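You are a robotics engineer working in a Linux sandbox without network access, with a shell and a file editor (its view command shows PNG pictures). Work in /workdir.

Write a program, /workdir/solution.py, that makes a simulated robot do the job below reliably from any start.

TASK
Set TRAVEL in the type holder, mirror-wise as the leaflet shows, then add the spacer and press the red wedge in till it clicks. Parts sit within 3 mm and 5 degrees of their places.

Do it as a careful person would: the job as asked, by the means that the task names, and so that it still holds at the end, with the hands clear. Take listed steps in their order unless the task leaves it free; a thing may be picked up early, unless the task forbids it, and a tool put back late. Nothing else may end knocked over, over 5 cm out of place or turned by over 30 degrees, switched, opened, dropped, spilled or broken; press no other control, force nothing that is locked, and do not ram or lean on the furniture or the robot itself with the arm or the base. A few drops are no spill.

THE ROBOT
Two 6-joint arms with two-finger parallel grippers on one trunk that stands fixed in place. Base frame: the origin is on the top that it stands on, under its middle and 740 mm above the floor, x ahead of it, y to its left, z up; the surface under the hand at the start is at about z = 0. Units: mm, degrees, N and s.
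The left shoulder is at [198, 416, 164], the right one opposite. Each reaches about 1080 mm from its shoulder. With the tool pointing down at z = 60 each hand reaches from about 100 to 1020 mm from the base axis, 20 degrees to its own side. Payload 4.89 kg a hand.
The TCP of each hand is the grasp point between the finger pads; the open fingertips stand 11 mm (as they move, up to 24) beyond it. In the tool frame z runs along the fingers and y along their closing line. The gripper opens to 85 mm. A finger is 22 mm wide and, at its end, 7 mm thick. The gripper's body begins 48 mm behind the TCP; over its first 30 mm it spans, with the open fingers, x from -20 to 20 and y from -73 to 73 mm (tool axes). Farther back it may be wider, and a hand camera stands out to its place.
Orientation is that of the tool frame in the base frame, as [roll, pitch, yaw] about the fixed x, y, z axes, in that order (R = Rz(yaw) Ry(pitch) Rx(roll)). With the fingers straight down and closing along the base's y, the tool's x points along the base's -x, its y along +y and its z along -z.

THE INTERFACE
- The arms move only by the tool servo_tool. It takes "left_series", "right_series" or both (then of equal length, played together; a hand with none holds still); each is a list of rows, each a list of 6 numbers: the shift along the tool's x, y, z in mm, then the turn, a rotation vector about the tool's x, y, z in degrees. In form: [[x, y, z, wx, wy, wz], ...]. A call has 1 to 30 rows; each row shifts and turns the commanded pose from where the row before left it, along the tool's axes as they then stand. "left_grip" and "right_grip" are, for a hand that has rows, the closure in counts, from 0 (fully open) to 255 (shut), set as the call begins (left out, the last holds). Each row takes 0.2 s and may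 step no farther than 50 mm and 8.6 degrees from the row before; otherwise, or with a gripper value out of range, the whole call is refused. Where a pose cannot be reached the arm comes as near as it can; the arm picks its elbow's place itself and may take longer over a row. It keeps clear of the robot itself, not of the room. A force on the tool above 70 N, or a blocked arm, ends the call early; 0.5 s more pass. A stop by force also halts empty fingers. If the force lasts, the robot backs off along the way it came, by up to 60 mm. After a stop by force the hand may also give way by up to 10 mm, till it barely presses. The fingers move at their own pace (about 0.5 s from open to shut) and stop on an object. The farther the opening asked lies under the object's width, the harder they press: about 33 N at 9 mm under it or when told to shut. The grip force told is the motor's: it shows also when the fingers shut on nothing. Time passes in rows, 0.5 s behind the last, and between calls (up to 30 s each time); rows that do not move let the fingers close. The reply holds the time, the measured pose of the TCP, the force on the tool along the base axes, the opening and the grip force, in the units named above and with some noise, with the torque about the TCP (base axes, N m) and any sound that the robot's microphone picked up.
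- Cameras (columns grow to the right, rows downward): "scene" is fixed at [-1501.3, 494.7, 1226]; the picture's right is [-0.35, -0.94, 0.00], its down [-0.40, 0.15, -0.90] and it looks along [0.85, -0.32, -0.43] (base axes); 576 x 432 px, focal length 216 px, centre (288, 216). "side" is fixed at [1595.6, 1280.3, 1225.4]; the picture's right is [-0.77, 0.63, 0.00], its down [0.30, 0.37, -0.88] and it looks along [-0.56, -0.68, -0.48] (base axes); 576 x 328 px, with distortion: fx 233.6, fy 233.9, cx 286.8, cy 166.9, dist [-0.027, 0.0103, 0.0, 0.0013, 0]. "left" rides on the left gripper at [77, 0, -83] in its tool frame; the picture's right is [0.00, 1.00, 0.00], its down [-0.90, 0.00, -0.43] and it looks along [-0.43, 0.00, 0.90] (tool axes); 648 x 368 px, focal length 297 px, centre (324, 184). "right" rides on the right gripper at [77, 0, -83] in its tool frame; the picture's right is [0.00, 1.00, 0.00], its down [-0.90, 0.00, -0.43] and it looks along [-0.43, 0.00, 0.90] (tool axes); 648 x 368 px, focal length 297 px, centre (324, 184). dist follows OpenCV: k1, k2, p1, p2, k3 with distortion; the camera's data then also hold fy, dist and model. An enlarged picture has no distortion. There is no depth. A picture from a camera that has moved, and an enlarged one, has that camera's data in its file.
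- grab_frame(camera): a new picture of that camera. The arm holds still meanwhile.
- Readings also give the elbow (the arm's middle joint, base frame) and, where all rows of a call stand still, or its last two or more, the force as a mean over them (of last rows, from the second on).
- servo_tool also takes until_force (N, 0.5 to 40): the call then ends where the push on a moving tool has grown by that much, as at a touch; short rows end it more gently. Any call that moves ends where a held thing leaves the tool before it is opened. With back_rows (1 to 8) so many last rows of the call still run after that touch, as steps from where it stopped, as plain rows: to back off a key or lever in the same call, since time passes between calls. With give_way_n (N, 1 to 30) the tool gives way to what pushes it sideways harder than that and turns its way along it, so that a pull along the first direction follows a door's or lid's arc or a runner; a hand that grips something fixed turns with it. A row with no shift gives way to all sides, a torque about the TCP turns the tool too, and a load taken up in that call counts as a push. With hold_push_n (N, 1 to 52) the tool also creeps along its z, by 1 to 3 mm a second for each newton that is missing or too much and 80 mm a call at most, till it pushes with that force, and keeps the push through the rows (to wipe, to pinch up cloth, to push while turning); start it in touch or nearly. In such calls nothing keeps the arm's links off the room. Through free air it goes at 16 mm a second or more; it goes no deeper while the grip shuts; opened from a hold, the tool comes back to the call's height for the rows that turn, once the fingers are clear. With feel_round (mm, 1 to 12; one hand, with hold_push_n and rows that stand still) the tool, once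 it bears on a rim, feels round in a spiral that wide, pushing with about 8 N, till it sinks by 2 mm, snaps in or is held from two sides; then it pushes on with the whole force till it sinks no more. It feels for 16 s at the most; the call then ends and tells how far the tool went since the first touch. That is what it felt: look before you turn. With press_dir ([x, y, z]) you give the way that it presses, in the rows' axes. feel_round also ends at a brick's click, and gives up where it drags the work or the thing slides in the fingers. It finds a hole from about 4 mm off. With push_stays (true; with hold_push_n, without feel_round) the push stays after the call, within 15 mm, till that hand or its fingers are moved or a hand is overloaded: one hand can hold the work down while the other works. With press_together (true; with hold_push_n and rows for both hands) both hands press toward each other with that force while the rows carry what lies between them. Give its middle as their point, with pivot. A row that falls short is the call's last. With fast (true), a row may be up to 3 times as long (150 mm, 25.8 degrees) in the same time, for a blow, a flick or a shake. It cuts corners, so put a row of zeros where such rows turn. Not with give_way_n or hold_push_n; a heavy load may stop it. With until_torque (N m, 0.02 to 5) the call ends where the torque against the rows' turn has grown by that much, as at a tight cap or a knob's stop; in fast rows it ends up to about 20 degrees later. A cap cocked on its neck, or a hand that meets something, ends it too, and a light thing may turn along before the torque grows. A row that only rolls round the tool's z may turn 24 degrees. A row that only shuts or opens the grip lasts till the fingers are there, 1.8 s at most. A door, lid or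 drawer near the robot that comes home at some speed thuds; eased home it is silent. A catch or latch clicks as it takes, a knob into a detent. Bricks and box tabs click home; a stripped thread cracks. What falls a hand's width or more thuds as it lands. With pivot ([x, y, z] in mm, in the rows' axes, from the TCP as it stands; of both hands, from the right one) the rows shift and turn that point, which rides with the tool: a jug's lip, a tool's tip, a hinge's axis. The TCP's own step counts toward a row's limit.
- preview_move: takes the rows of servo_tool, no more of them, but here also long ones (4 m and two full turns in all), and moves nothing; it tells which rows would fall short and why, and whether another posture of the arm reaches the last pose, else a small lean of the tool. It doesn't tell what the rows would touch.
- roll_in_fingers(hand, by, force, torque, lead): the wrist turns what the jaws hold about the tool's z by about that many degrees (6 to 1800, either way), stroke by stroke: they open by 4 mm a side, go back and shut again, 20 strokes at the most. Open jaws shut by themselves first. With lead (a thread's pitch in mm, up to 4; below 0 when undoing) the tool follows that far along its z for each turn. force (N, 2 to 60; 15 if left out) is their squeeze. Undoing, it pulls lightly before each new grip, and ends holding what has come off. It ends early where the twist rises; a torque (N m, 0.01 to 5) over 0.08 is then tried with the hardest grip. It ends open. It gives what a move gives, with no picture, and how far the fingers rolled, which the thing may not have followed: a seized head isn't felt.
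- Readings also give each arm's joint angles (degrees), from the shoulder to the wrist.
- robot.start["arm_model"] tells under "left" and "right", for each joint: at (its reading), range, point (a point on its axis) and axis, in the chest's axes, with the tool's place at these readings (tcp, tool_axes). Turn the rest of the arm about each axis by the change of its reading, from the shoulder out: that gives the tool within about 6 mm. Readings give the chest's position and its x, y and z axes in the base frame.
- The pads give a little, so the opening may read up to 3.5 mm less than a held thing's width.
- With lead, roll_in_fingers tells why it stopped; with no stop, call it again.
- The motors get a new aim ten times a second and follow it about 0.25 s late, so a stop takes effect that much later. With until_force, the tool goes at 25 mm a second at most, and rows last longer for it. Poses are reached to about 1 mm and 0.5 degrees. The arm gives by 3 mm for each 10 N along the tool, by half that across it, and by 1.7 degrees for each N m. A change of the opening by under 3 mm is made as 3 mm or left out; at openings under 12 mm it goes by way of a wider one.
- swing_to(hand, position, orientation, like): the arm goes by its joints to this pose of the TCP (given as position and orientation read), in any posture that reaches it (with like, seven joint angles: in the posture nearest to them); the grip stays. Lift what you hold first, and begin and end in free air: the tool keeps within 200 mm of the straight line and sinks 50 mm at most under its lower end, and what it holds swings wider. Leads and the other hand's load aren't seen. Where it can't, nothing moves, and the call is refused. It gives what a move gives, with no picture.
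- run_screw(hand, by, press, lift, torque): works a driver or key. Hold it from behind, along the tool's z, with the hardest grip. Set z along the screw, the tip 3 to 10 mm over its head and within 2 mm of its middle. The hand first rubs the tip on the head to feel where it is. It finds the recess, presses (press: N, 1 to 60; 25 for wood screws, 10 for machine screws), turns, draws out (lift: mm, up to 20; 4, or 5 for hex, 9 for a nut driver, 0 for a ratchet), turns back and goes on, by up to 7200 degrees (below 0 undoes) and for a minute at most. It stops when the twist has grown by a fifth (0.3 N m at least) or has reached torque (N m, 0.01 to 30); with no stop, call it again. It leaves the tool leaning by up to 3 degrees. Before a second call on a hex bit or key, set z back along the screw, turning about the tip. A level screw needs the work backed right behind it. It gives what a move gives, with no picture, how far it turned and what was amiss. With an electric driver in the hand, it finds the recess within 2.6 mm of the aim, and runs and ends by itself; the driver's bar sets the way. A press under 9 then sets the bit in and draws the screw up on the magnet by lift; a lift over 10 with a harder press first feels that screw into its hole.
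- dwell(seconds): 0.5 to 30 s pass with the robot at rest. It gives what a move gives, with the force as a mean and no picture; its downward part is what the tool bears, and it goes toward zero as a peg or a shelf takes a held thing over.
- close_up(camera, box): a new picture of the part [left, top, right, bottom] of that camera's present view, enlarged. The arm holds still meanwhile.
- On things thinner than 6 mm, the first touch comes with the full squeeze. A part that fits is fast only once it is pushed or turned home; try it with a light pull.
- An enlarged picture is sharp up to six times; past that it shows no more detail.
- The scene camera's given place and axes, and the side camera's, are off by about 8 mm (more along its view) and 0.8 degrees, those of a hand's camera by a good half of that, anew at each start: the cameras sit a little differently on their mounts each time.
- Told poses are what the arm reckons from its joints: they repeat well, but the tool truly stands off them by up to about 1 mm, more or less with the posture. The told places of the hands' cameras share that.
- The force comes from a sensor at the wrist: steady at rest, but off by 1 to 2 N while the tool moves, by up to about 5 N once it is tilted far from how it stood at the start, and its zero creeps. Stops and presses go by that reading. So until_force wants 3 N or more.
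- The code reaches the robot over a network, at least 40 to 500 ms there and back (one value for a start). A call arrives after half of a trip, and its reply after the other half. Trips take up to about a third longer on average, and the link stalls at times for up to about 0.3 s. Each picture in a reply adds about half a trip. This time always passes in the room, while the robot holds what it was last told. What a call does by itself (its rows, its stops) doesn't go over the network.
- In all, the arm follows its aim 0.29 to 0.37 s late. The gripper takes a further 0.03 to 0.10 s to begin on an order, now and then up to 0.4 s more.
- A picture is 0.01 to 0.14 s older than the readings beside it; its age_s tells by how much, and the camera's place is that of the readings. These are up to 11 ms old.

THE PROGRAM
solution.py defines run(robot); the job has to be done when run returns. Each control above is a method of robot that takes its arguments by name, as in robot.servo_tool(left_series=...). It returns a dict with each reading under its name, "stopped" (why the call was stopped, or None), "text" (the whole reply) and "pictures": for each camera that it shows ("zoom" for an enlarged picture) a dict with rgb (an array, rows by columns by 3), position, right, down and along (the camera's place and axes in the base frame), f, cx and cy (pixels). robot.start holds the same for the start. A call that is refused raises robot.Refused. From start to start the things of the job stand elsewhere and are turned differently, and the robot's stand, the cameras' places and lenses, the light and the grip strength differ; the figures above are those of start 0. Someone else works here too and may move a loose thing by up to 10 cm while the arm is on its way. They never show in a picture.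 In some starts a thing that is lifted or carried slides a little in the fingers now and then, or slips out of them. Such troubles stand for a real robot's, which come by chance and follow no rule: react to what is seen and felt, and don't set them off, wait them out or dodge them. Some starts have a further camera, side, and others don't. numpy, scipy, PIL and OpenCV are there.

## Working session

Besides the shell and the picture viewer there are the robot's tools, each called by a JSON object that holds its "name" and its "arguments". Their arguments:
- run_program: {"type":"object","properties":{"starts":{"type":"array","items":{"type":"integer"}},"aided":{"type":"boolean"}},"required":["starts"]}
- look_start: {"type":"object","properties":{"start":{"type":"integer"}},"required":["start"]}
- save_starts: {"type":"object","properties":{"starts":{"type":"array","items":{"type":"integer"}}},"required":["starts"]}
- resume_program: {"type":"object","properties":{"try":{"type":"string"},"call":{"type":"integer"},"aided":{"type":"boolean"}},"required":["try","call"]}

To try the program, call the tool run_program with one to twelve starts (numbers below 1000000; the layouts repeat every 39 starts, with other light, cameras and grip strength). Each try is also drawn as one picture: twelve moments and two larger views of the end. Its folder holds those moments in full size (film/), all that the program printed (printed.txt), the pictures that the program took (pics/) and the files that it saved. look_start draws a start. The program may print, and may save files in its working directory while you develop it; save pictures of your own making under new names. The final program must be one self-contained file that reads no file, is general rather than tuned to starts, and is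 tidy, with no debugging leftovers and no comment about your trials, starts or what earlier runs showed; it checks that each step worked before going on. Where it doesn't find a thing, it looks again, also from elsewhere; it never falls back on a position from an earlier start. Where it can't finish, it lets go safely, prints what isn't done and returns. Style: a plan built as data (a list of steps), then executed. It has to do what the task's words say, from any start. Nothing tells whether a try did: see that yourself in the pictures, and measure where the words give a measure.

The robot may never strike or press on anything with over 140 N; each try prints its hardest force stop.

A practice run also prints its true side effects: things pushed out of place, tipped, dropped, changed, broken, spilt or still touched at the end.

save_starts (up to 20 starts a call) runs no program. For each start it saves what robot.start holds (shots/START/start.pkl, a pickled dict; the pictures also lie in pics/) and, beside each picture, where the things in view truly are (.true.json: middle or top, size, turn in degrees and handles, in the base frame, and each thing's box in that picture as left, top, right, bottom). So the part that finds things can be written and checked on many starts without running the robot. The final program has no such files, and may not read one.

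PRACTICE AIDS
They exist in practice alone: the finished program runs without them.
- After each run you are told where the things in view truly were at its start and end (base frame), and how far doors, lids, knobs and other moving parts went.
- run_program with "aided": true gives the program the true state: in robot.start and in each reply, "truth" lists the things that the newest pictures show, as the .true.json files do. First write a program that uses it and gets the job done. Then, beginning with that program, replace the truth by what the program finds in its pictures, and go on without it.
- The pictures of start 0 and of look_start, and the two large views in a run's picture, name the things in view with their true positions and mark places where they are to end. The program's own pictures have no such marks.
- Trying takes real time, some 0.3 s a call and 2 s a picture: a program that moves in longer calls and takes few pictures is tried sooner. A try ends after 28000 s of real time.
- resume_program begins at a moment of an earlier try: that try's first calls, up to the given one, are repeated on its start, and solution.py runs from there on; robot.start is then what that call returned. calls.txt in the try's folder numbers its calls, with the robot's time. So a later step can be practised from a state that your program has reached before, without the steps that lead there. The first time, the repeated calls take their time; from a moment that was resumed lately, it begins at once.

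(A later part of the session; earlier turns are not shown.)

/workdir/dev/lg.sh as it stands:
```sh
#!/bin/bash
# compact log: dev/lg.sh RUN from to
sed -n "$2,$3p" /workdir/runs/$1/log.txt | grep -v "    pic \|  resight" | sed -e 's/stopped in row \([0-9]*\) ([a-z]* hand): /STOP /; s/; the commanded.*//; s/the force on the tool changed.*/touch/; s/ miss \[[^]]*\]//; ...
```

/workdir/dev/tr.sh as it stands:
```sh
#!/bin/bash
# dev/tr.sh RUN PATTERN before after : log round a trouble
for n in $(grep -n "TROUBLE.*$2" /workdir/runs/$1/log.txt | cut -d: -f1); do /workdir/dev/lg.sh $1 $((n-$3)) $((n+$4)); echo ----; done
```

{"name": "run_program", "arguments": {"starts": [40,58,62,63,66,74,61,64,68,76,44,48], "aided": true}}

```text
start 40: the program ran to its end; ended at 5274 s after 2189 calls; force stops 6, the hardest at 94 N; side effects: none; picture: runs/035_start40/film.png
truly, at the start (base frame, mm): brass letter t type middle [357.0, 439.0, 17.0], turned -106.0 degrees; brass letter r type middle [364.0, 306.0, 17.0], turned 74.0 degrees; brass letter a type middle [440.0, 415.0, 17.0], turned 74.0 degrees; brass letter v type middle [346.0, 399.0, 17.0], turned -106.0 degrees; brass letter e type middle [428.0, 375.0, 17.0], turned -106.0 degrees; brass letter l type middle [398.0, 427.0, 17.0], turned -16.0 degrees; red locking wedge middle [168.0, 180.0, 4.0], turned 29.0 degrees; brass letter n type middle [387.0, 387.0, 17.0], turned -106.0 degrees; type case middle [381.0, 367.0, 6.0], turned -106.0 degrees; brass letter f type middle [417.0, 335.0, 17.0], turned -106.0 degrees; brass letter p type middle [375.0, 347.0, 17.0], turned -106.0 degrees; brass letter w type middle [334.0, 358.0, 17.0], turned 74.0 degrees; brass letter k type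 middle [405.0, 294.0, 17.0], turned -16.0 degrees
truly, at the end (base frame, mm): brass letter t type middle [219.0, 120.0, 38.0], turned -135.0 degrees; brass letter r type middle [230.0, 131.0, 38.0], turned -135.0 degrees; brass letter a type middle [242.0, 143.0, 38.0], turned -135.0 degrees; brass letter v type middle [253.0, 155.0, 38.0], turned -135.0 degrees; brass letter e type middle [264.0, 165.0, 38.0], turned -135.0 degrees; brass letter l type middle [275.0, 176.0, 38.0], turned -135.0 degrees; steel spacer middle [284.0, 185.0, 36.0], turned -135.0 degrees; red locking wedge middle [282.0, 275.0, 11.0], turned -21.0 degrees; brass letter y type middle [323.0, 318.0, 17.0], turned -106.0 degrees; brass letter w type middle [334.0, 358.0, 17.0], turned 74.0 degrees; brass letter p type middle [376.0, 347.0, 17.0], turned -106.0 degrees; brass letter k type middle [405.0, 294.0, 17.0], turned -16.0 degrees; brass letter f type middle [417.0, 335.0, 17.0], turned -106.0 degrees; type case middle [381.0, 367.0, 6.0], turned -106.0 degrees; brass letter n type middle [387.0, 387.0, 17.0], turned -106.0 degrees; foil stamp leaflet middle [481.0, 96.0, 133.0], turned -148.0 degrees
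ssed its limit at 78 N (the readings are from after the stop); the commanded pose is now the measured one
set the R: stopped in row 26 (left hand): the force on the tool passed its limit at 94 N (the readings are from after the stop); the commanded pose is now the measured one
set the R: stopped in row 28 (left hand): the force on the tool passed its limit at 70 N (the readings are from after the stop); the commanded pose is now the measured one
set the R: stopped in row 30 (left hand): the force on the tool passed its limit at 79 N (the readings are from after the stop); the commanded pose is now the measured one
set the R: it did not stay as it was put
set the wedge: stopped in row 6 (left hand): the held thing left the tool; the commanded pose is now the measured one
set the wedge: stopped in row 25 (left hand): the held thing left the tool; the commanded pose is now the measured one
set the wedge: the fingers met something on the way down
set the wedge: the fingers met something on the way down
set the wedge: the fingers met something on the way down
set the wedge: the fingers met something on the way down
set the wedge: the fingers met something on the way down
set the wedge: the fingers met something on the way down
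set the wedge: the fingers met something on the way down
set the wedge: the fingers met something on the way down
set the wedge: the fingers met something on the way down
set the wedge: the fingers met something on the way down
set the wedge: the fingers met something on the way down
set the wedge: the fingers met something on the way down
set the wedge: the fingers met something on the way down
set the wedge: the fingers met something on the way down
set the wedge: the fingers met something on the way down
set the wedge: the fingers met something on the way down
set the wedge: the fingers met something on the way down
set the wedge: the fingers met something on the way down
set the wedge: the fingers met something on the way down
set the wedge: the fingers met something on the way down
set the wedge: the fingers met something on the way down
set the wedge: the fingers met something on the way down
set the wedge: the fingers met something on the way down
set the wedge: the fingers met something on the way down
set the wedge: the fingers met something on the way down
set the wedge: the fingers met something on the way down
Not done: set the wedge; press the wedge in till it clicks; check the locked holder
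1269 pics 5405s cpu 1652 rss 1656

start 58: the program ran to its end; ended at 705 s after 332 calls; force stops 0; side effects: none; picture: runs/035_start58/film.png
truly, at the start (base frame, mm): brass letter t type middle [262.0, 736.0, 17.0], turned -71.0 degrees; brass letter r type middle [344.0, 631.0, 17.0], turned 109.0 degrees; brass letter a type middle [344.0, 764.0, 17.0], turned 109.0 degrees; brass letter v type middle [276.0, 696.0, 17.0], turned -71.0 degrees; brass letter e type middle [357.0, 724.0, 17.0], turned -71.0 degrees; brass letter l type middle [303.0, 750.0, 17.0], turned 19.0 degrees; red locking wedge middle [367.0, 221.0, 4.0], turned -59.0 degrees; wooden palm middle [370.0, -113.0, 57.0], turned -90.0 degrees; medium wooden finger middle [235.0, -39.0, 50.0], turned -90.0 degrees; brass letter n type middle [317.0, 710.0, 17.0], turned -71.0 degrees; passport cover middle [360.0, 135.0, 5.0], turned -94.0 degrees; foil order slip middle [485.0, 130.0, 0.0], turned -96.0 degrees; long wooden finger middle [235.0, -131.0, 56.0], turned -90.0 degrees; type case middle [323.0, 690.0, 6.0], turned -71.0 degrees; brass letter w type middle [290.0, 656.0, 17.0], turned 109.0 degrees; palm block middle [370.0, -118.0, 15.0], turned -90.0 degrees
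truly, at the end (base frame, mm): brass letter t type middle [270.0, 390.0, 38.0], turned -90.0 degrees; brass letter r type middle [270.0, 406.0, 38.0], turned -90.0 degrees; brass letter a type middle [270.0, 422.0, 38.0], turned -90.0 degrees; brass letter v type middle [270.0, 438.0, 38.0], turned -90.0 degrees; brass letter e type middle [270.0, 454.0, 38.0], turned -90.0 degrees; brass letter l type middle [270.0, 468.0, 38.0], turned -90.0 degrees; steel spacer middle [270.0, 481.0, 36.0], turned -90.0 degrees; red locking wedge middle [270.0, 496.0, 37.0], turned -90.0 degrees; brass letter y type middle [303.0, 617.0, 17.0], turned -71.0 degrees; brass letter w type middle [290.0, 656.0, 17.0], turned 109.0 degrees; brass letter p type middle [330.0, 670.0, 17.0], turned -71.0 degrees; brass letter k type middle [385.0, 645.0, 17.0], turned 19.0 degrees; type case middle [323.0, 690.0, 6.0], turned -71.0 degrees; brass letter n type middle [317.0, 710.0, 17.0], turned -71.0 degrees; brass letter f type middle [371.0, 684.0, 17.0], turned -71.0 degrees; foil stamp leaflet middle [560.0, 451.0, 133.0], turned -88.0 degrees
TRAVEL is set and the wedge has clicked in.
92 pics 673s cpu 28 rss 243

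start 62: the program ran to its end; ended at 1262 s after 599 calls; force stops 0; side effects: none; picture: runs/035_start62/film.png
truly, at the start (base frame, mm): brass letter t type middle [137.0, 671.0, 17.0], turned -88.0 degrees; brass letter a type middle [223.0, 674.0, 17.0], turned 92.0 degrees; brass letter e type middle [224.0, 632.0, 17.0], turned -88.0 degrees; brass letter l type middle [180.0, 672.0, 17.0], turned 2.0 degrees; red locking wedge middle [114.0, 246.0, 4.0], turned 8.0 degrees; foil order slip middle [485.0, 80.0, 0.0], turned -96.0 degrees; wooden palm middle [370.0, -163.0, 57.0], turned -90.0 degrees; passport cover middle [360.0, 85.0, 5.0], turned -94.0 degrees; palm block middle [370.0, -168.0, 15.0], turned -90.0 degrees; brass letter n type middle [181.0, 630.0, 17.0], turned -88.0 degrees; wooden thumb middle [235.0, -39.0, 44.0], turned -90.0 degrees; medium wooden finger middle [235.0, -89.0, 50.0], turned -90.0 degrees; short wooden finger middle [235.0, -135.0, 42.0], turned -90.0 degrees
truly, at the end (base frame, mm): brass letter t type middle [270.0, 340.0, 38.0], turned -90.0 degrees; brass letter r type middle [270.0, 356.0, 38.0], turned -90.0 degrees; brass letter a type middle [270.0, 372.0, 38.0], turned -90.0 degrees; brass letter v type middle [270.0, 388.0, 38.0], turned -90.0 degrees; brass letter e type middle [270.0, 404.0, 38.0], turned -90.0 degrees; brass letter l type middle [270.0, 418.0, 38.0], turned -90.0 degrees; steel spacer middle [270.0, 431.0, 36.0], turned -90.0 degrees; red locking wedge middle [270.0, 446.0, 37.0], turned -90.0 degrees; brass letter k type middle [227.0, 548.0, 17.0], turned 2.0 degrees; brass letter f type middle [225.0, 590.0, 17.0], turned -88.0 degrees; brass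 letter p type middle [182.0, 588.0, 17.0], turned -88.0 degrees; brass letter w type middle [139.0, 587.0, 17.0], turned 92.0 degrees; foil stamp leaflet middle [557.0, 425.0, 133.0], turned -88.0 degrees; type case middle [182.0, 609.0, 6.0], turned -88.0 degrees; brass letter n type middle [181.0, 630.0, 17.0], turned -88.0 degrees; passport cover middle [360.0, 85.0, 5.0], turned -94.0 degrees
set the R: stopped in row 6 (left hand): the held thing left the tool; the commanded pose is now the measured one
set the R: it did not stay as it was put
set the R: the fingers are 4.7 mm apart: the part is not squarely between them
set the R: the arm fell short of its aim
set the R: the arm cannot get there
set the R: the arm fell short of its aim
set the spacer: stopped in row 6 (right hand): the held thing left the tool; the commanded pose is now the measured one
set the spacer: stopped in row 6 (right hand): the held thing left the tool; the commanded pose is now the measured one
set the wedge: stopped in row 17 (right hand): the held thing left the tool; the commanded pose is now the measured one
TRAVEL is set and the wedge has clicked in.
199 pics 1219s cpu 162 rss 321

start 63: the program ran to its end; ended at 1015 s after 406 calls; force stops 0; side effects: none; picture: runs/035_start63/film.png
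truly, at the start (base frame, mm): brass letter t type middle [154.0, 706.0, 17.0], turned -82.0 degrees; brass letter r type middle [214.0, 588.0, 17.0], turned 98.0 degrees; brass letter a type middle [239.0, 718.0, 17.0], turned 98.0 degrees; brass letter v type middle [160.0, 665.0, 17.0], turned -82.0 degrees; brass letter e type middle [245.0, 677.0, 17.0], turned -82.0 degrees; brass letter l type middle [197.0, 712.0, 17.0], turned 8.0 degrees; steel spacer middle [326.0, 224.0, 10.0], turned -60.0 degrees; brass letter n type middle [202.0, 671.0, 17.0], turned -82.0 degrees; brass letter f type middle [251.0, 635.0, 17.0], turned -82.0 degrees; brass letter p type middle [208.0, 629.0, 17.0], turned -82.0 degrees; type case middle [205.0, 650.0, 6.0], turned -82.0 degrees; brass letter k type middle [257.0, 594.0, 17.0], turned 8.0 degrees; wooden palm middle [320.0, -113.0, 57.0], turned -90.0 degrees; passport cover middle [310.0, 135.0, 5.0], turned -94.0 degrees; foil order slip middle [435.0, 130.0, 0.0], turned -96.0 degrees; brass letter w type middle [166.0, 623.0, 17.0], turned 98.0 degrees
truly, at the end (base frame, mm): brass letter t type middle [220.0, 390.0, 38.0], turned -90.0 degrees; brass letter r type middle [220.0, 406.0, 38.0], turned -90.0 degrees; brass letter a type middle [220.0, 422.0, 38.0], turned -90.0 degrees; brass letter v type middle [220.0, 438.0, 38.0], turned -90.0 degrees; brass letter e type middle [220.0, 454.0, 38.0], turned -90.0 degrees; brass letter l type middle [220.0, 468.0, 38.0], turned -90.0 degrees; steel spacer middle [220.0, 481.0, 36.0], turned 90.0 degrees; red locking wedge middle [220.0, 496.0, 37.0], turned -90.0 degrees; brass letter y type middle [171.0, 582.0, 17.0], turned -82.0 degrees; foil stamp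 leaflet middle [453.0, 529.0, 133.0], turned -79.0 degrees; brass letter k type middle [257.0, 594.0, 17.0], turned 8.0 degrees; brass letter p type middle [208.0, 629.0, 17.0], turned -82.0 degrees; brass letter w type middle [166.0, 623.0, 17.0], turned 98.0 degrees; brass letter f type middle [251.0, 635.0, 17.0], turned -82.0 degrees; type case middle [205.0, 650.0, 6.0], turned -82.0 degrees; brass letter n type middle [202.0, 671.0, 17.0], turned -82.0 degrees
set the E: the fingers are 6.0 mm apart: the part is not squarely between them
TRAVEL is set and the wedge has clicked in.
114 pics 886s cpu 39 rss 243

start 66: the program ran to its end; ended at 779 s after 373 calls; force stops 0; side effects: none; picture: runs/035_start66/film.png
truly, at the start (base frame, mm): brass letter t type middle [158.0, 765.0, 17.0], turned -89.0 degrees; brass letter r type middle [204.0, 640.0, 17.0], turned 91.0 degrees; brass letter a type middle [244.0, 767.0, 17.0], turned 91.0 degrees; brass letter v type middle [159.0, 723.0, 17.0], turned -89.0 degrees; brass letter e type middle [245.0, 725.0, 17.0], turned -89.0 degrees; brass letter l type middle [201.0, 766.0, 17.0], turned 1.0 degrees; foil order slip middle [485.0, 130.0, 0.0], turned -96.0 degrees; passport cover middle [360.0, 135.0, 5.0], turned -94.0 degrees; wooden palm middle [370.0, -113.0, 57.0], turned -90.0 degrees; wooden thumb middle [235.0, 11.0, 44.0], turned -90.0 degrees; palm block middle [370.0, -118.0, 15.0], turned -90.0 degrees; medium wooden finger middle [235.0, -39.0, 50.0], turned -90.0 degrees; brass letter n type middle [202.0, 724.0, 17.0], turned -89.0 degrees; brass letter f type middle [246.0, 683.0, 17.0], turned -89.0 degrees; short wooden finger middle [235.0, -85.0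, 42.0], turned -90.0 degrees; type case middle [202.0, 703.0, 6.0], turned -89.0 degrees
truly, at the end (base frame, mm): brass letter t type middle [270.0, 390.0, 38.0], turned -90.0 degrees; brass letter r type middle [270.0, 406.0, 38.0], turned -90.0 degrees; brass letter a type middle [270.0, 422.0, 38.0], turned -90.0 degrees; brass letter v type middle [270.0, 438.0, 38.0], turned -90.0 degrees; brass letter e type middle [270.0, 454.0, 38.0], turned -90.0 degrees; brass letter l type middle [270.0, 468.0, 38.0], turned -90.0 degrees; steel spacer middle [270.0, 481.0, 36.0], turned -90.0 degrees; red locking wedge middle [270.0, 496.0, 37.0], turned -90.0 degrees; brass letter k type middle [247.0, 641.0, 17.0], turned 1.0 degrees; brass letter f type middle [246.0, 683.0, 17.0], turned -89.0 degrees; brass letter y type middle [161.0, 639.0, 17.0], turned -89.0 degrees; brass letter p type middle [203.0, 682.0, 17.0], turned -89.0 degrees; brass letter w type middle [160.0, 681.0, 17.0], turned 91.0 degrees; type case middle [202.0, 703.0, 6.0], turned -89.0 degrees; brass letter n type middle [202.0, 724.0, 17.0], turned -89.0 degrees; foil stamp leaflet middle [504.0, 438.0, 133.0], turned -91.0 degrees
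TRAVEL is set and the wedge has clicked in.
105 pics 746s cpu 37 rss 244

start 74: the program ran to its end; ended at 542 s after 270 calls; force stops 0; side effects: none; picture: runs/035_start74/film.png
truly, at the start (base frame, mm): brass letter t type middle [447.0, 371.0, 17.0], turned -118.0 degrees; brass letter r type middle [426.0, 239.0, 17.0], turned 62.0 degrees; brass letter a type middle [523.0, 330.0, 17.0], turned 62.0 degrees; brass letter v type middle [428.0, 334.0, 17.0], turned -118.0 degrees; brass letter e type middle [504.0, 293.0, 17.0], turned -118.0 degrees; brass letter l type middle [485.0, 351.0, 17.0], turned -28.0 degrees; foil stamp leaflet middle [541.0, 20.0, 133.0], turned -136.0 degrees; brass letter n type middle [466.0, 314.0, 17.0], turned -118.0 degrees; brass letter w type middle [408.0, 297.0, 17.0], turned 62.0 degrees; type case middle [456.0, 295.0, 6.0], turned -118.0 degrees; brass letter p type middle [446.0, 276.0, 17.0], turned -118.0 degrees
truly, at the end (base frame, mm): brass letter t type middle [219.0, 120.0, 38.0], turned -135.0 degrees; brass letter r type middle [230.0, 131.0, 38.0], turned -135.0 degrees; brass letter a type middle [242.0, 143.0, 38.0], turned -135.0 degrees; brass letter v type middle [254.0, 154.0, 38.0], turned -135.0 degrees; brass letter e type middle [264.0, 165.0, 38.0], turned -135.0 degrees; brass letter l type middle [274.0, 176.0, 38.0], turned -135.0 degrees; steel spacer middle [284.0, 185.0, 36.0], turned -135.0 degrees; red locking wedge middle [294.0, 195.0, 37.0], turned -135.0 degrees; brass letter y type middle [388.0, 260.0, 17.0], turned -118.0 degrees; brass letter w type middle [408.0, 297.0, 17.0], turned 62.0 degrees; brass letter k type middle [464.0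, 219.0, 17.0], turned -28.0 degrees; brass letter p type middle [446.0, 276.0, 17.0], turned -118.0 degrees; brass letter f type middle [484.0, 256.0, 17.0], turned -118.0 degrees; type case middle [456.0, 295.0, 6.0], turned -118.0 degrees; brass letter n type middle [466.0, 314.0, 17.0], turned -118.0 degrees; foil stamp leaflet middle [541.0, 20.0, 133.0], turned -136.0 degrees
TRAVEL is set and the wedge has clicked in.
80 pics 558s cpu 39 rss 218

start 61: the program ran to its end; ended at 682 s after 302 calls; force stops 0; side effects: none; picture: runs/035_start61/film.png
truly, at the start (base frame, mm): brass letter t type middle [217.0, 599.0, 17.0], turned -57.0 degrees; brass letter r type middle [322.0, 517.0, 17.0], turned 123.0 degrees; brass letter a type middle [290.0, 646.0, 17.0], turned 123.0 degrees; brass letter v type middle [240.0, 564.0, 17.0], turned -57.0 degrees; brass letter e type middle [312.0, 611.0, 17.0], turned -57.0 degrees; brass letter l type middle [254.0, 623.0, 17.0], turned 33.0 degrees; foil order slip middle [485.0, 30.0, 0.0], turned -96.0 degrees; passport cover middle [360.0, 35.0, 5.0], turned -94.0 degrees; wooden palm middle [370.0, -213.0, 57.0], turned -90.0 degrees; palm block middle [370.0, -218.0, 15.0], turned -90.0 degrees; finger block middle [235.0, -185.0, 10.0], turned -90.0 degrees
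truly, at the end (base frame, mm): brass letter t type middle [270.0, 290.0, 38.0], turned -90.0 degrees; brass letter r type middle [270.0, 306.0, 38.0], turned -90.0 degrees; brass letter a type middle [270.0, 322.0, 38.0], turned -90.0 degrees; brass letter v type middle [270.0, 338.0, 38.0], turned -90.0 degrees; brass letter e type middle [270.0, 354.0, 38.0], turned -90.0 degrees; brass letter l type middle [270.0, 368.0, 38.0], turned -90.0 degrees; steel spacer middle [270.0, 381.0, 36.0], turned 90.0 degrees; red locking wedge middle [270.0, 396.0, 37.0], turned -90.0 degrees; brass letter y type middle [286.0, 494.0, 17.0], turned -57.0 degrees; brass letter w type middle [263.0, 529.0, 17.0], turned 123.0 degrees; brass letter p type middle [299.0, 552.0, 17.0], turned -57.0 degrees; brass letter k type middle [358.0, 540.0, 17.0], turned 33.0 degrees; type case middle [288.0, 570.0, 6.0], turned -57.0 degrees; brass letter f type middle [335.0, 576.0, 17.0], turned -57.0 degrees; brass letter n type middle [276.0, 588.0, 17.0], turned -57.0 degrees; foil stamp leaflet middle [566.0, 405.0, 133.0], turned -91.0 degrees
TRAVEL is set and the wedge has clicked in.
97 pics 623s cpu 31 rss 295

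start 64: the program ran to its end; ended at 690 s after 340 calls; force stops 0; side effects: none; picture: runs/035_start64/film.png
truly, at the start (base frame, mm): brass letter t type middle [164.0, 627.0, 17.0], turned -75.0 degrees; brass letter r type middle [238.0, 516.0, 17.0], turned 105.0 degrees; brass letter a type middle [247.0, 649.0, 17.0], turned 105.0 degrees; brass letter v type middle [175.0, 587.0, 17.0], turned -75.0 degrees; brass letter e type middle [258.0, 609.0, 17.0], turned -75.0 degrees; brass letter l type middle [206.0, 638.0, 17.0], turned 15.0 degrees; foil order slip middle [485.0, 80.0, 0.0], turned -96.0 degrees; passport cover middle [360.0, 85.0, 5.0], turned -94.0 degrees; wooden palm middle [370.0, -163.0, 57.0], turned -90.0 degrees; wooden thumb middle [235.0, -39.0, 44.0], turned -90.0 degrees; foil stamp leaflet middle [511.0, 394.0, 133.0], turned -84.0 degrees; medium wooden finger middle [235.0, -89.0, 50.0], turned -90.0 degrees; brass letter n type middle [216.0, 598.0, 17.0], turned -75.0 degrees; brass letter f type middle [269.0, 568.0, 17.0], turned -75.0 degrees; palm block middle [370.0, -168.0, 15.0], turned -90.0 degrees; brass letter p type middle [227.0, 557.0, 17.0], turned -75.0 degrees
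truly, at the end (base frame, mm): brass letter t type middle [270.0, 340.0, 38.0], turned -90.0 degrees; brass letter r type middle [270.0, 356.0, 38.0], turned -90.0 degrees; brass letter a type middle [270.0, 372.0, 38.0], turned -90.0 degrees; brass letter v type middle [270.0, 388.0, 38.0], turned -90.0 degrees; brass letter e type middle [270.0, 404.0, 38.0], turned -90.0 degrees; brass letter l type middle [270.0, 418.0, 38.0], turned -90.0 degrees; steel spacer middle [270.0, 431.0, 36.0], turned -90.0 degrees; red locking wedge middle [270.0, 446.0, 37.0], turned -90.0 degrees; brass letter k type middle [280.0, 527.0, 17.0], turned 15.0 degrees; brass letter y type middle [197.0, 505.0, 17.0], turned -75.0 degrees; brass letter p type middle [227.0, 557.0, 17.0], turned -75.0 degrees; brass letter f type middle [269.0, 568.0, 17.0], turned -75.0 degrees; brass letter w type middle [186.0, 546.0, 17.0], turned 105.0 degrees; foil stamp leaflet middle [511.0, 394.0, 133.0], turned -84.0 degrees; type case middle [222.0, 577.0, 6.0], turned -75.0 degrees; brass letter n type middle [216.0, 598.0, 17.0], turned -75.0 degrees
TRAVEL is set and the wedge has clicked in.
100 pics 660s cpu 30 rss 247

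start 68: the program ran to its end; ended at 835 s after 342 calls; force stops 0; side effects: none; picture: runs/035_start68/film.png
truly, at the start (base frame, mm): brass letter t type middle [252.0, 665.0, 17.0], turned -59.0 degrees; brass letter r type middle [353.0, 579.0, 17.0], turned 121.0 degrees; brass letter a type middle [325.0, 710.0, 17.0], turned 121.0 degrees; brass letter v type middle [273.0, 629.0, 17.0], turned -59.0 degrees; brass letter e type middle [347.0, 674.0, 17.0], turned -59.0 degrees; brass letter l type middle [288.0, 687.0, 17.0], turned 31.0 degrees; passport cover middle [360.0, 85.0, 5.0], turned -94.0 degrees; foil order slip middle [485.0, 80.0, 0.0], turned -96.0 degrees; wooden palm middle [370.0, -163.0, 57.0], turned -90.0 degrees; palm block middle [370.0, -168.0, 15.0], turned -90.0 degrees; finger block middle [235.0, -135.0, 10.0], turned -90.0 degrees; brass letter n type middle [310.0, 651.0, 17.0], turned -59.0 degrees; foil stamp leaflet middle [558.0, 373.0, 133.0], turned -91.0 degrees; type case middle [321.0, 633.0, 6.0], turned -59.0 degrees; brass letter f type middle [368.0, 638.0, 17.0], turned -59.0 degrees; brass letter p type middle [332.0, 615.0, 17.0], turned -59.0 degrees
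truly, at the end (base frame, mm): brass letter t type middle [270.0, 340.0, 38.0], turned -90.0 degrees; brass letter r type middle [270.0, 356.0, 38.0], turned -90.0 degrees; brass letter a type middle [270.0, 372.0, 38.0], turned -90.0 degrees; brass letter v type middle [270.0, 388.0, 38.0], turned -90.0 degrees; brass letter e type middle [270.0, 404.0, 38.0], turned -90.0 degrees; brass letter l type middle [270.0, 418.0, 38.0], turned -90.0 degrees; steel spacer middle [270.0, 431.0, 36.0], turned -90.0 degrees; red locking wedge middle [270.0, 446.0, 37.0], turned -90.0 degrees; brass letter y type middle [316.0, 557.0, 17.0], turned -59.0 degrees; brass letter w type middle [295.0, 593.0, 17.0], turned 121.0 degrees; brass letter p type middle [332.0, 615.0, 17.0], turned -59.0 degrees; brass letter k type middle [390.0, 602.0, 17.0], turned 31.0 degrees; foil stamp leaflet middle [558.0, 373.0, 133.0], turned -91.0 degrees; type case middle [321.0, 633.0, 6.0], turned -59.0 degrees; brass letter n type middle [310.0, 651.0, 17.0], turned -59.0 degrees; brass letter f type middle [369.0, 638.0, 17.0], turned -59.0 degrees
TRAVEL is set and the wedge has clicked in.
94 pics 739s cpu 31 rss 245

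start 76: the program ran to its end; ended at 1056 s after 458 calls; force stops 0; side effects: none; picture: runs/035_start76/film.png
truly, at the start (base frame, mm): brass letter t type middle [244.0, 727.0, 17.0], turned -123.0 degrees; brass letter r type middle [212.0, 598.0, 17.0], turned 57.0 degrees; brass letter a type middle [316.0, 681.0, 17.0], turned 57.0 degrees; brass letter v type middle [221.0, 692.0, 17.0], turned -123.0 degrees; brass letter e type middle [294.0, 645.0, 17.0], turned -123.0 degrees; brass letter l type middle [280.0, 704.0, 17.0], turned -33.0 degrees; steel spacer middle [276.0, 349.0, 10.0], turned -131.0 degrees; red locking wedge middle [166.0, 299.0, 4.0], turned -39.0 degrees; foil order slip middle [435.0, 130.0, 0.0], turned -96.0 degrees; wooden palm middle [320.0, -113.0, 57.0], turned -90.0 degrees; passport cover middle [310.0, 135.0, 5.0], turned -94.0 degrees; palm block middle [320.0, -118.0, 15.0], turned -90.0 degrees; brass letter n type middle [257.0, 669.0, 17.0], turned -123.0 degrees; type case middle [246.0, 651.0, 6.0], turned -123.0 degrees; brass letter w type middle [199.0, 656.0, 17.0], turned 57.0 degrees; brass letter p type middle [235.0, 633.0, 17.0], turned -123.0 degrees
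truly, at the end (base frame, mm): brass letter t type middle [220.0, 390.0, 38.0], turned -90.0 degrees; brass letter r type middle [220.0, 406.0, 38.0], turned -90.0 degrees; brass letter a type middle [220.0, 422.0, 38.0], turned -90.0 degrees; brass letter v type middle [220.0, 438.0, 38.0], turned -90.0 degrees; brass letter e type middle [220.0, 454.0, 38.0], turned -90.0 degrees; brass letter l type middle [220.0, 468.0, 38.0], turned -90.0 degrees; steel spacer middle [220.0, 481.0, 36.0], turned 90.0 degrees; red locking wedge middle [220.0, 496.0, 37.0], turned -90.0 degrees; brass letter k type middle [249.0, 575.0, 17.0], turned -33.0 degrees; foil stamp leaflet middle [495.0, 439.0, 133.0], turned -89.0 degrees; brass letter f type middle [271.0, 610.0, 17.0], turned -123.0 degrees; brass letter p type middle [235.0, 633.0, 17.0], turned -123.0 degrees; brass letter y type middle [176.0, 621.0, 17.0], turned -123.0 degrees; brass letter w type middle [199.0, 656.0, 17.0], turned 57.0 degrees; type case middle [246.0, 651.0, 6.0], turned -123.0 degrees; brass letter n type middle [257.0, 669.0, 17.0], turned -123.0 degrees
set the T: it is no longer where it was
set the spacer: the arm fell short of its aim
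TRAVEL is set and the wedge has clicked in.
139 pics 950s cpu 53 rss 264

start 44: the program ran to its end; ended at 438 s after 241 calls; force stops 0; side effects: none; picture: runs/035_start44/film.png
truly, at the start (base frame, mm): brass letter t type middle [337.0, 424.0, 17.0], turned -105.0 degrees; brass letter r type middle [346.0, 291.0, 17.0], turned 75.0 degrees; brass letter a type middle [420.0, 402.0, 17.0], turned 75.0 degrees; brass letter v type middle [326.0, 383.0, 17.0], turned -105.0 degrees; brass letter e type middle [409.0, 361.0, 17.0], turned -105.0 degrees; brass letter l type middle [379.0, 413.0, 17.0], turned -15.0 degrees; steel spacer middle [110.0, 215.0, 10.0], turned 41.0 degrees; red locking wedge middle [214.0, 51.0, 4.0], turned 69.0 degrees; brass letter n type middle [368.0, 372.0, 17.0], turned -105.0 degrees; brass letter w type middle [316.0, 343.0, 17.0], turned 75.0 degrees; brass letter p type middle [357.0, 331.0, 17.0], turned -105.0 degrees; type case middle [363.0, 352.0, 6.0], turned -105.0 degrees; brass letter f type middle [399.0, 320.0, 17.0], turned -105.0 degrees; brass letter y type middle [305.0, 302.0, 17.0], turned -105.0 degrees; brass letter k type middle [388.0, 280.0, 17.0], turned -15.0 degrees; foil stamp leaflet middle [418.0, 36.0, 133.0], turned -134.0 degrees
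truly, at the end (base frame, mm): brass letter t type middle [219.0, 120.0, 38.0], turned -135.0 degrees; brass letter r type middle [230.0, 131.0, 38.0], turned -135.0 degrees; brass letter a type middle [242.0, 143.0, 38.0], turned -135.0 degrees; brass letter v type middle [253.0, 155.0, 38.0], turned -135.0 degrees; brass letter e type middle [264.0, 165.0, 38.0], turned -135.0 degrees; brass letter l type middle [275.0, 175.0, 38.0], turned -135.0 degrees; steel spacer middle [284.0, 185.0, 36.0], turned -135.0 degrees; red locking wedge middle [294.0, 195.0, 37.0], turned -135.0 degrees; foil stamp leaflet middle [418.0, 36.0, 133.0], turned -134.0 degrees; brass letter y type middle [305.0, 302.0, 17.0], turned -105.0 degrees; brass letter k type middle [388.0, 280.0, 17.0], turned -15.0 degrees; brass letter w type middle [316.0, 343.0, 17.0], turned 75.0 degrees; brass letter p type middle [357.0, 331.0, 17.0], turned -105.0 degrees; brass letter f type middle [399.0, 320.0, 17.0], turned -105.0 degrees; type case middle [363.0, 352.0, 6.0], turned -105.0 degrees; brass letter n type middle [368.0, 372.0, 17.0], turned -105.0 degrees
TRAVEL is set and the wedge has clicked in.
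78 pics 472s cpu 28 rss 213

start 48: the program ran to its end; ended at 568 s after 294 calls; force stops 0; side effects: none; picture: runs/035_start48/film.png
truly, at the start (base frame, mm): brass letter t type middle [271.0, 671.0, 17.0], turned -86.0 degrees; brass letter r type middle [322.0, 549.0, 17.0], turned 94.0 degrees; brass letter a type middle [356.0, 677.0, 17.0], turned 94.0 degrees; brass letter v type middle [273.0, 629.0, 17.0], turned -86.0 degrees; brass letter e type middle [359.0, 635.0, 17.0], turned -86.0 degrees; brass letter l type middle [314.0, 674.0, 17.0], turned 4.0 degrees; red locking wedge middle [287.0, -3.0, 4.0], turned 106.0 degrees; passport cover middle [410.0, 35.0, 5.0], turned -94.0 degrees; wooden thumb middle [285.0, -89.0, 44.0], turned -90.0 degrees; medium wooden finger middle [285.0, -139.0, 50.0], turned -90.0 degrees; foil order slip middle [535.0, 30.0, 0.0], turned -96.0 degrees; brass letter n type middle [316.0, 632.0, 17.0], turned -86.0 degrees; short wooden finger middle [285.0, -185.0, 42.0], turned -90.0 degrees; wooden palm middle [420.0, -213.0, 57.0], turned -90.0 degrees; type case middle [318.0, 611.0, 6.0], turned -86.0 degrees; brass letter w type middle [276.0, 588.0, 17.0], turned 94.0 degrees
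truly, at the end (base frame, mm): brass letter t type middle [320.0, 290.0, 38.0], turned -90.0 degrees; brass letter r type middle [320.0, 306.0, 38.0], turned -90.0 degrees; brass letter a type middle [320.0, 322.0, 38.0], turned -90.0 degrees; brass letter v type middle [320.0, 338.0, 38.0], turned -90.0 degrees; brass letter e type middle [320.0, 354.0, 38.0], turned -90.0 degrees; brass letter l type middle [320.0, 368.0, 38.0], turned -90.0 degrees; steel spacer middle [320.0, 381.0, 36.0], turned -90.0 degrees; red locking wedge middle [320.0, 396.0, 37.0], turned -90.0 degrees; brass letter y type middle [279.0, 546.0, 17.0], turned -86.0 degrees; brass letter k type middle [365.0, 551.0, 17.0], turned 4.0 degrees; foil stamp leaflet middle [585.0, 372.0, 133.0], turned -92.0 degrees; brass letter p type middle [319.0, 590.0, 17.0], turned -86.0 degrees; brass letter w type middle [276.0, 588.0, 17.0], turned 94.0 degrees; brass letter f type middle [362.0, 593.0, 17.0], turned -86.0 degrees; type case middle [318.0, 611.0, 6.0], turned -86.0 degrees; brass letter n type middle [316.0, 632.0, 17.0], turned -86.0 degrees
set the A: stopped in row 8 (left hand): the held thing left the tool; the commanded pose is now the measured one
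TRAVEL is set and the wedge has clicked in.
97 pics 546s cpu 35 rss 261
```

```bash
cd /workdir; sort -k2 -n /tmp/mem.log | tail -1; head -12 runs/035_start40/printed.txt | cut -c1-150; dev/tr.sh 035_start40 "passed its limit" 7 1 | head -90
```

```text
11:58:55 2447
set the R: stopped in row 6 (left hand): the held thing left the tool; the commanded pose is now the measured one
set the R: stopped in row 30 (left hand): the force on the tool passed its limit at 78 N (the readings are from after the stop); the commanded pose is
set the R: stopped in row 26 (left hand): the force on the tool passed its limit at 79 N (the readings are from after the stop); the commanded pose is
set the R: stopped in row 12 (left hand): the force on the tool passed its limit at 78 N (the readings are from after the stop); the commanded pose is
set the R: stopped in row 26 (left hand): the force on the tool passed its limit at 94 N (the readings are from after the stop); the commanded pose is
set the R: stopped in row 28 (left hand): the force on the tool passed its limit at 70 N (the readings are from after the stop); the commanded pose is
set the R: stopped in row 30 (left hand): the force on the tool passed its limit at 79 N (the readings are from after the stop); the commanded pose is
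set the R: it did not stay as it was put
set the wedge: stopped in row 6 (left hand): the held thing left the tool; the commanded pose is now the measured one
set the wedge: stopped in row 25 (left hand): the held thing left the tool; the commanded pose is now the measured one
set the wedge: the fingers met something on the way down
set the wedge: the fingers met something on the way down
 580.0 send left 11 open 85.0 -> [327.8 -159.7 203.5][-179.8 0.1 -90.1] F [1.4 0.2 -1.6] w 84.8 
 587.8 inspect R [453.5 10.78 16.74]
 600.9 send left 30 open 85.0 -> [407.9 -22.7 353.7][179.9 -0.1 126.9] F [1.1 0.5 -1.9] w 84.8 
 605.9 send left 30 open 85.0 -> [509.8 15.7 270.7][-176.7 -1.4 0.1] F [-0.7 -0.1 4.4] w 86.0 STOP the force on the tool passed its limit at 78 N (the readings are from after the stop)
 605.9 TROUBLE set the R STOP the force on the tool passed its limit at 78 N (the readings are from after the stop)
 605.9 STEP recover call 273
----
 916.3 send left 13 open 85.0 -> [281.4 196.3 182.4][-179.8 16.1 -90 ] F [0.4 -0.5 -0.9] w 84.8 
 924.3 inspect R [455.24 8.69 16.74]
 935.3 send left 30 open 85.0 -> [375.3 141.5 360.8][177.3 -6.4 115.5] F [0.7 0.5 -1.8] w 84.8 
 938.4 send left 26 open 85.0 -> [512.8 13.6 269.8][-176.9 -1.4 0.3] F [0.9 -2.3 2.4] w 85.2 STOP the force on the tool passed its limit at 79 N (the readings are from after the stop)
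 938.4 TROUBLE set the R STOP the force on the tool passed its limit at 79 N (the readings are from after the stop)
 938.4 STEP recover call 436
----
1220.7 send left 10 open 85.0 -> [325.5 124.2 182.5][179.8 15.9 179.8] F [0.3 0.2 -1 ] w 84.8 
1228.5 inspect R [461.67 -1.13 16.74]
1240.7 send left 30 open 85.0 -> [424.1 100.9 387.5][177.7 -2.8 42.2] F [0.1 -0.3 -1.8] w 84.8 
1243.1 send left 12 open 85.0 -> [518.3 3.4 270.5][-176.9 -0.7 0.1] F [-1.1 0.3 3 ] w 86.0 STOP the force on the tool passed its limit at 78 N (the readings are from after the stop)
1243.1 TROUBLE set the R STOP the force on the tool passed its limit at 78 N (the readings are from after the stop)
1243.1 STEP recover call 597
----
1608.2 send left 13 open 85.0 -> [282.5 193.8 182.2][-179.8 16.1 -89.8] F [0.8 1.3 -0.3] w 84.8 
1616.2 inspect R [466.38 -4.92 16.74]
1629.0 send left 30 open 85.0 -> [381.9 132.7 360.4][177.2 -6.3 115.7] F [0.7 -0.3 -0.7] w 84.8 
1632.9 send left 26 open 85.0 -> [525 1 268.9][-177 -2 0] F [0.7 -0.5 -0.3] w 85.7 STOP the force on the tool passed its limit at 94 N (the readings are from after the stop)
1632.9 TROUBLE set the R STOP the force on the tool passed its limit at 94 N (the readings are from after the stop)
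1632.9 STEP recover call 784
----
2160.3 send left 26 open 85.0 -> [625.3 -22 203.5][179.8 0 0.2] F [1.1 0.5 -0.5] w 85.2 
2167.4 send left 27 open 85.0 -> [573.8 28 226.2][-176.1 -0.2 90.9] F [0.3 -5.9 47.6] w 85.7 
2175.1 send left 28 open 85.0 -> [517.5 -18.8 236.1][179.9 3.8 179 ] F [1.6 0 -0.4] w 85.2 STOP the force on the tool passed its limit at 70 N (the readings are from after the stop)
2175.1 TROUBLE set the R STOP the force on the tool passed its limit at 70 N (the readings are from after the stop)
2175.1 STEP recover call 1027
----
2523.7 send left 11 open 85.0 -> [299.2 -134.5 204.4][179.9 -0.1 -89.8] F [1.1 1.3 -0.9] w 85.2 
2530.6 inspect R [444.03 7.17 16.74]
2542.0 send left 30 open 85.0 -> [387 -14.8 353.4][-179.9 0.1 127.3] F [0.5 0.4 -0.8] w 85.2 
2546.0 send left 30 open 85.0 -> [504 10.8 268.2][-177.2 -1.5 -0.1] F [1.3 -1.4 4.7] w 84.0 STOP the force on the tool passed its limit at 79 N (the readings are from after the stop)
2546.0 TROUBLE set the R STOP the force on the tool passed its limit at 79 N (the readings are from after the stop)
2546.0 STEP recover call 1218
----
```

View /workdir/runs/035_start40/film.png

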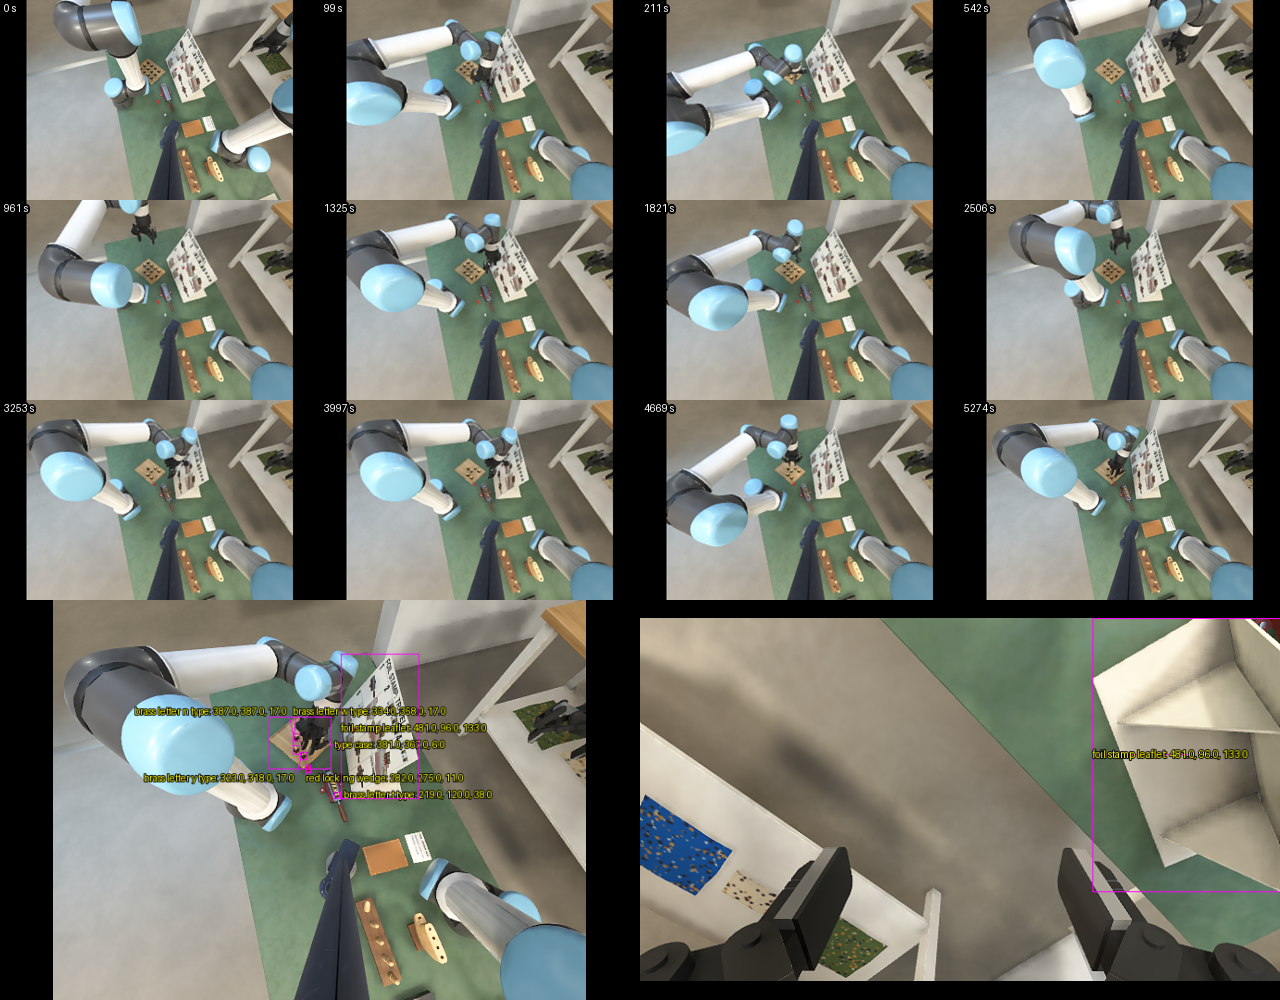

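```bash
cd /workdir; n=$(grep -n "TROUBLE set the R" runs/035_start40/log.txt | head -1 | cut -d: -f1); dev/lg.sh 035_start40 $((n-12)) $((n+260)) | grep -v "send left [0-9]* open 85" | cut -c1-170 | head -90
```

```text
 197.3 next_move -> [left,[365 306.5 4.9][0 0 74.4],G([-3.5 0 37.2][180 0 180] w17 c0),None]
 197.3 pick R [365 306.5 4.9][0 0 74.4] G([-3.5 0 37.2][180 0 180] w17 c0)
 202.1 send left 30 open 25.0 -> [363.9 302.6 93 ][-179.9 -0.3 -105.4] F [0.4 -0.3 -0.3] w 24.0 
 203.0 send left 1 open 25.0 -> [364.9 302.9 92.9][179.8 0.2 -105.4] F [0.6 0.1 -0.5] w 24.0 
 204.1 confirms pic52 R Fit([364.6 306.8 4.9][0 0 74.2] 0.99 124) leg 0.84 True 
 204.1 confirms pic52 R Fit([364.6 306.8 4.9][0 0 74.2] 0.99 124) leg 0.84 True 
 205.1 send left 3 -> [363.1 303.3 71.7][-179.9 -0.2 -105.9] F [1.2 -0.3 -0.4] w 24.0 
 206.3 send left 6 {'uf': 5} -> [363.5 303.3 42.2][-179.9 -0.2 -105.9] F [0.9 -0.2 -0.5] w 24.0 
 207.4 send left 1 open 5.0 -> [363.6 303.2 42.4][179.8 0.1 -105.9] F [0.2 0.1 0 ] w 16.8 
 209.9 send left 6 -> [363.2 303.1 92.5][179.8 0.2 -105.9] F [0.8 -0.1 -0.5] w 6.0 STOP the held thing left the tool
 209.9 TROUBLE set the R STOP the held thing left the tool
 209.9 STEP recover call 97
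 209.9 recover 
 209.9 lose R [363.2 303.1 92.5] [364.63 306.79 4.85]
 210.7 send left 1 open 24.0 -> [363.2 303.1 92.4][179.8 0.2 -105.9] F [0.7 0 -0.7] w 24.0 
 211.9 send left 2 -> [362.9 302.9 109.7][179.8 0.2 -105.9] F [0.1 1 -0.9] w 24.0 
 211.9 STEP set the R call 99
 211.9 advance R
 211.9 find R [[363.2 303.1 9.94],[364.63 306.79 9.94]]
 216.8 send left 30 -> [399.8 322.1 173.6][-179.9 0.1 87.3] F [0.6 -0.4 -1.2] w 24.0 
 218.7 send left 11 -> [408.5 329.4 196.3][180 0 29.8] F [1 -0.6 -1.2] w 24.0 
 229.1 hints pic53 R -> [[0.00,[492.67 197.97 16.74]],[0.00,[521.42 219.47 16.74]],[0.00,[418.68 129.29 16.74]]]
 238.7 hints pic57 R -> [[0.31,[427.54 432.01 16.74]]]
 251.5 hints pic59 R -> [[0.00,[521.5 219.32 16.74]],[0.00,[492.45 197.45 16.74]],[0.00,[420.33 128.65 16.74]]]
 259.2 hints pic63 R -> [[0.41,[427.3 432.88 16.74]],[0.20,[386.74 444.69 16.74]]]
 274.8 new_things [[pic4,pic65],[pic6,pic66],[pic8,pic67],[pic10,pic68]] -> []
 274.8 inspect R [386.74 444.69 16.74]
 305.6 inspect R [427.54 432.01 16.74]
 341.9 inspect R [492.67 197.97 16.74]
 387.7 hints pic93 R -> [[0.31,[333.93 487.19 16.74]],[0.24,[429.26 261.11 16.74]],[0.00,[504.68 190.32 16.74]]]
 392.9 hints pic97 R -> [[0.26,[333.4 481.22 16.74]],[0.24,[281.81 297.27 16.74]]]
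 398.6 hints pic100 R -> [[0.46,[327.62 -107.26 16.74]],[0.45,[453.5 10.78 16.74]]]
 402.1 hints pic103 R -> [[0.20,[112.38 -191.6 16.74]]]
 406.8 hints pic105 R -> [[0.26,[282.76 293.11 16.74]],[0.00,[242 -216.53 16.74]]]
 412.8 hints pic108 R -> [[0.38,[403.96 -105.04 16.74]],[0.38,[439.17 -73.21 16.74]],[0.35,[473.56 -39.94 16.74]]]
 420.6 hints pic112 R -> [[0.34,[483.67 444.31 16.74]],[0.34,[335.38 483.85 16.74]],[0.20,[430.08 256.21 16.74]]]
 426.7 hints pic116 R -> [[0.34,[353.25 328.95 16.74]],[0.24,[327.62 487.06 16.74]],[0.23,[425.51 259.54 16.74]]]
 435.4 hints pic119 R -> [[0.39,[562.39 70.29 16.74]],[0.31,[414.18 -29 16.74]],[0.00,[-15.45 -94.1 16.74]]]
 435.4 inspect R [333.93 487.19 16.74]
 466.5 inspect R [429.26 261.11 16.74]
 502.6 inspect R [504.68 190.32 16.74]
 531.0 inspect R [281.81 297.27 16.74]
 559.0 inspect R [327.62 -107.26 16.74]
 587.8 inspect R [453.5 10.78 16.74]
 605.9 TROUBLE set the R STOP the force on the tool passed its limit at 78 N (the readings are from after the stop)
 605.9 STEP recover call 273
 605.9 recover 
 606.7 send left 1 -> [509.7 16.6 271.1][-177.6 -1.2 0.3] F [-0.4 0.2 4.1] w 86.0 
 606.7 STEP set the R call 274
 606.7 advance R
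 606.7 find R [[363.2 303.1 9.94],[364.63 306.79 9.94]]
 614.9 hints pic163 R -> [[0.44,[495.61 196.55 16.74]],[0.00,[523.55 217.83 16.74]],[0.00,[422.55 126.95 16.74]]]
 622.9 hints pic167 R -> [[0.29,[429.05 433.46 16.74]]]
 633.7 hints pic169 R -> [[0.00,[524.06 217.35 16.74]],[0.00,[495.18 195.49 16.74]],[0.00,[422.45 128.92 16.74]]]
 641.4 hints pic173 R -> [[0.38,[426.77 431.85 16.74]],[0.23,[385.69 444.9 16.74]]]
 656.7 new_things [[pic4,pic175],[pic6,pic176],[pic8,pic177],[pic10,pic178]] -> []
 656.7 inspect R [426.77 431.85 16.74]
 686.3 inspect R [385.69 444.9 16.74]
```

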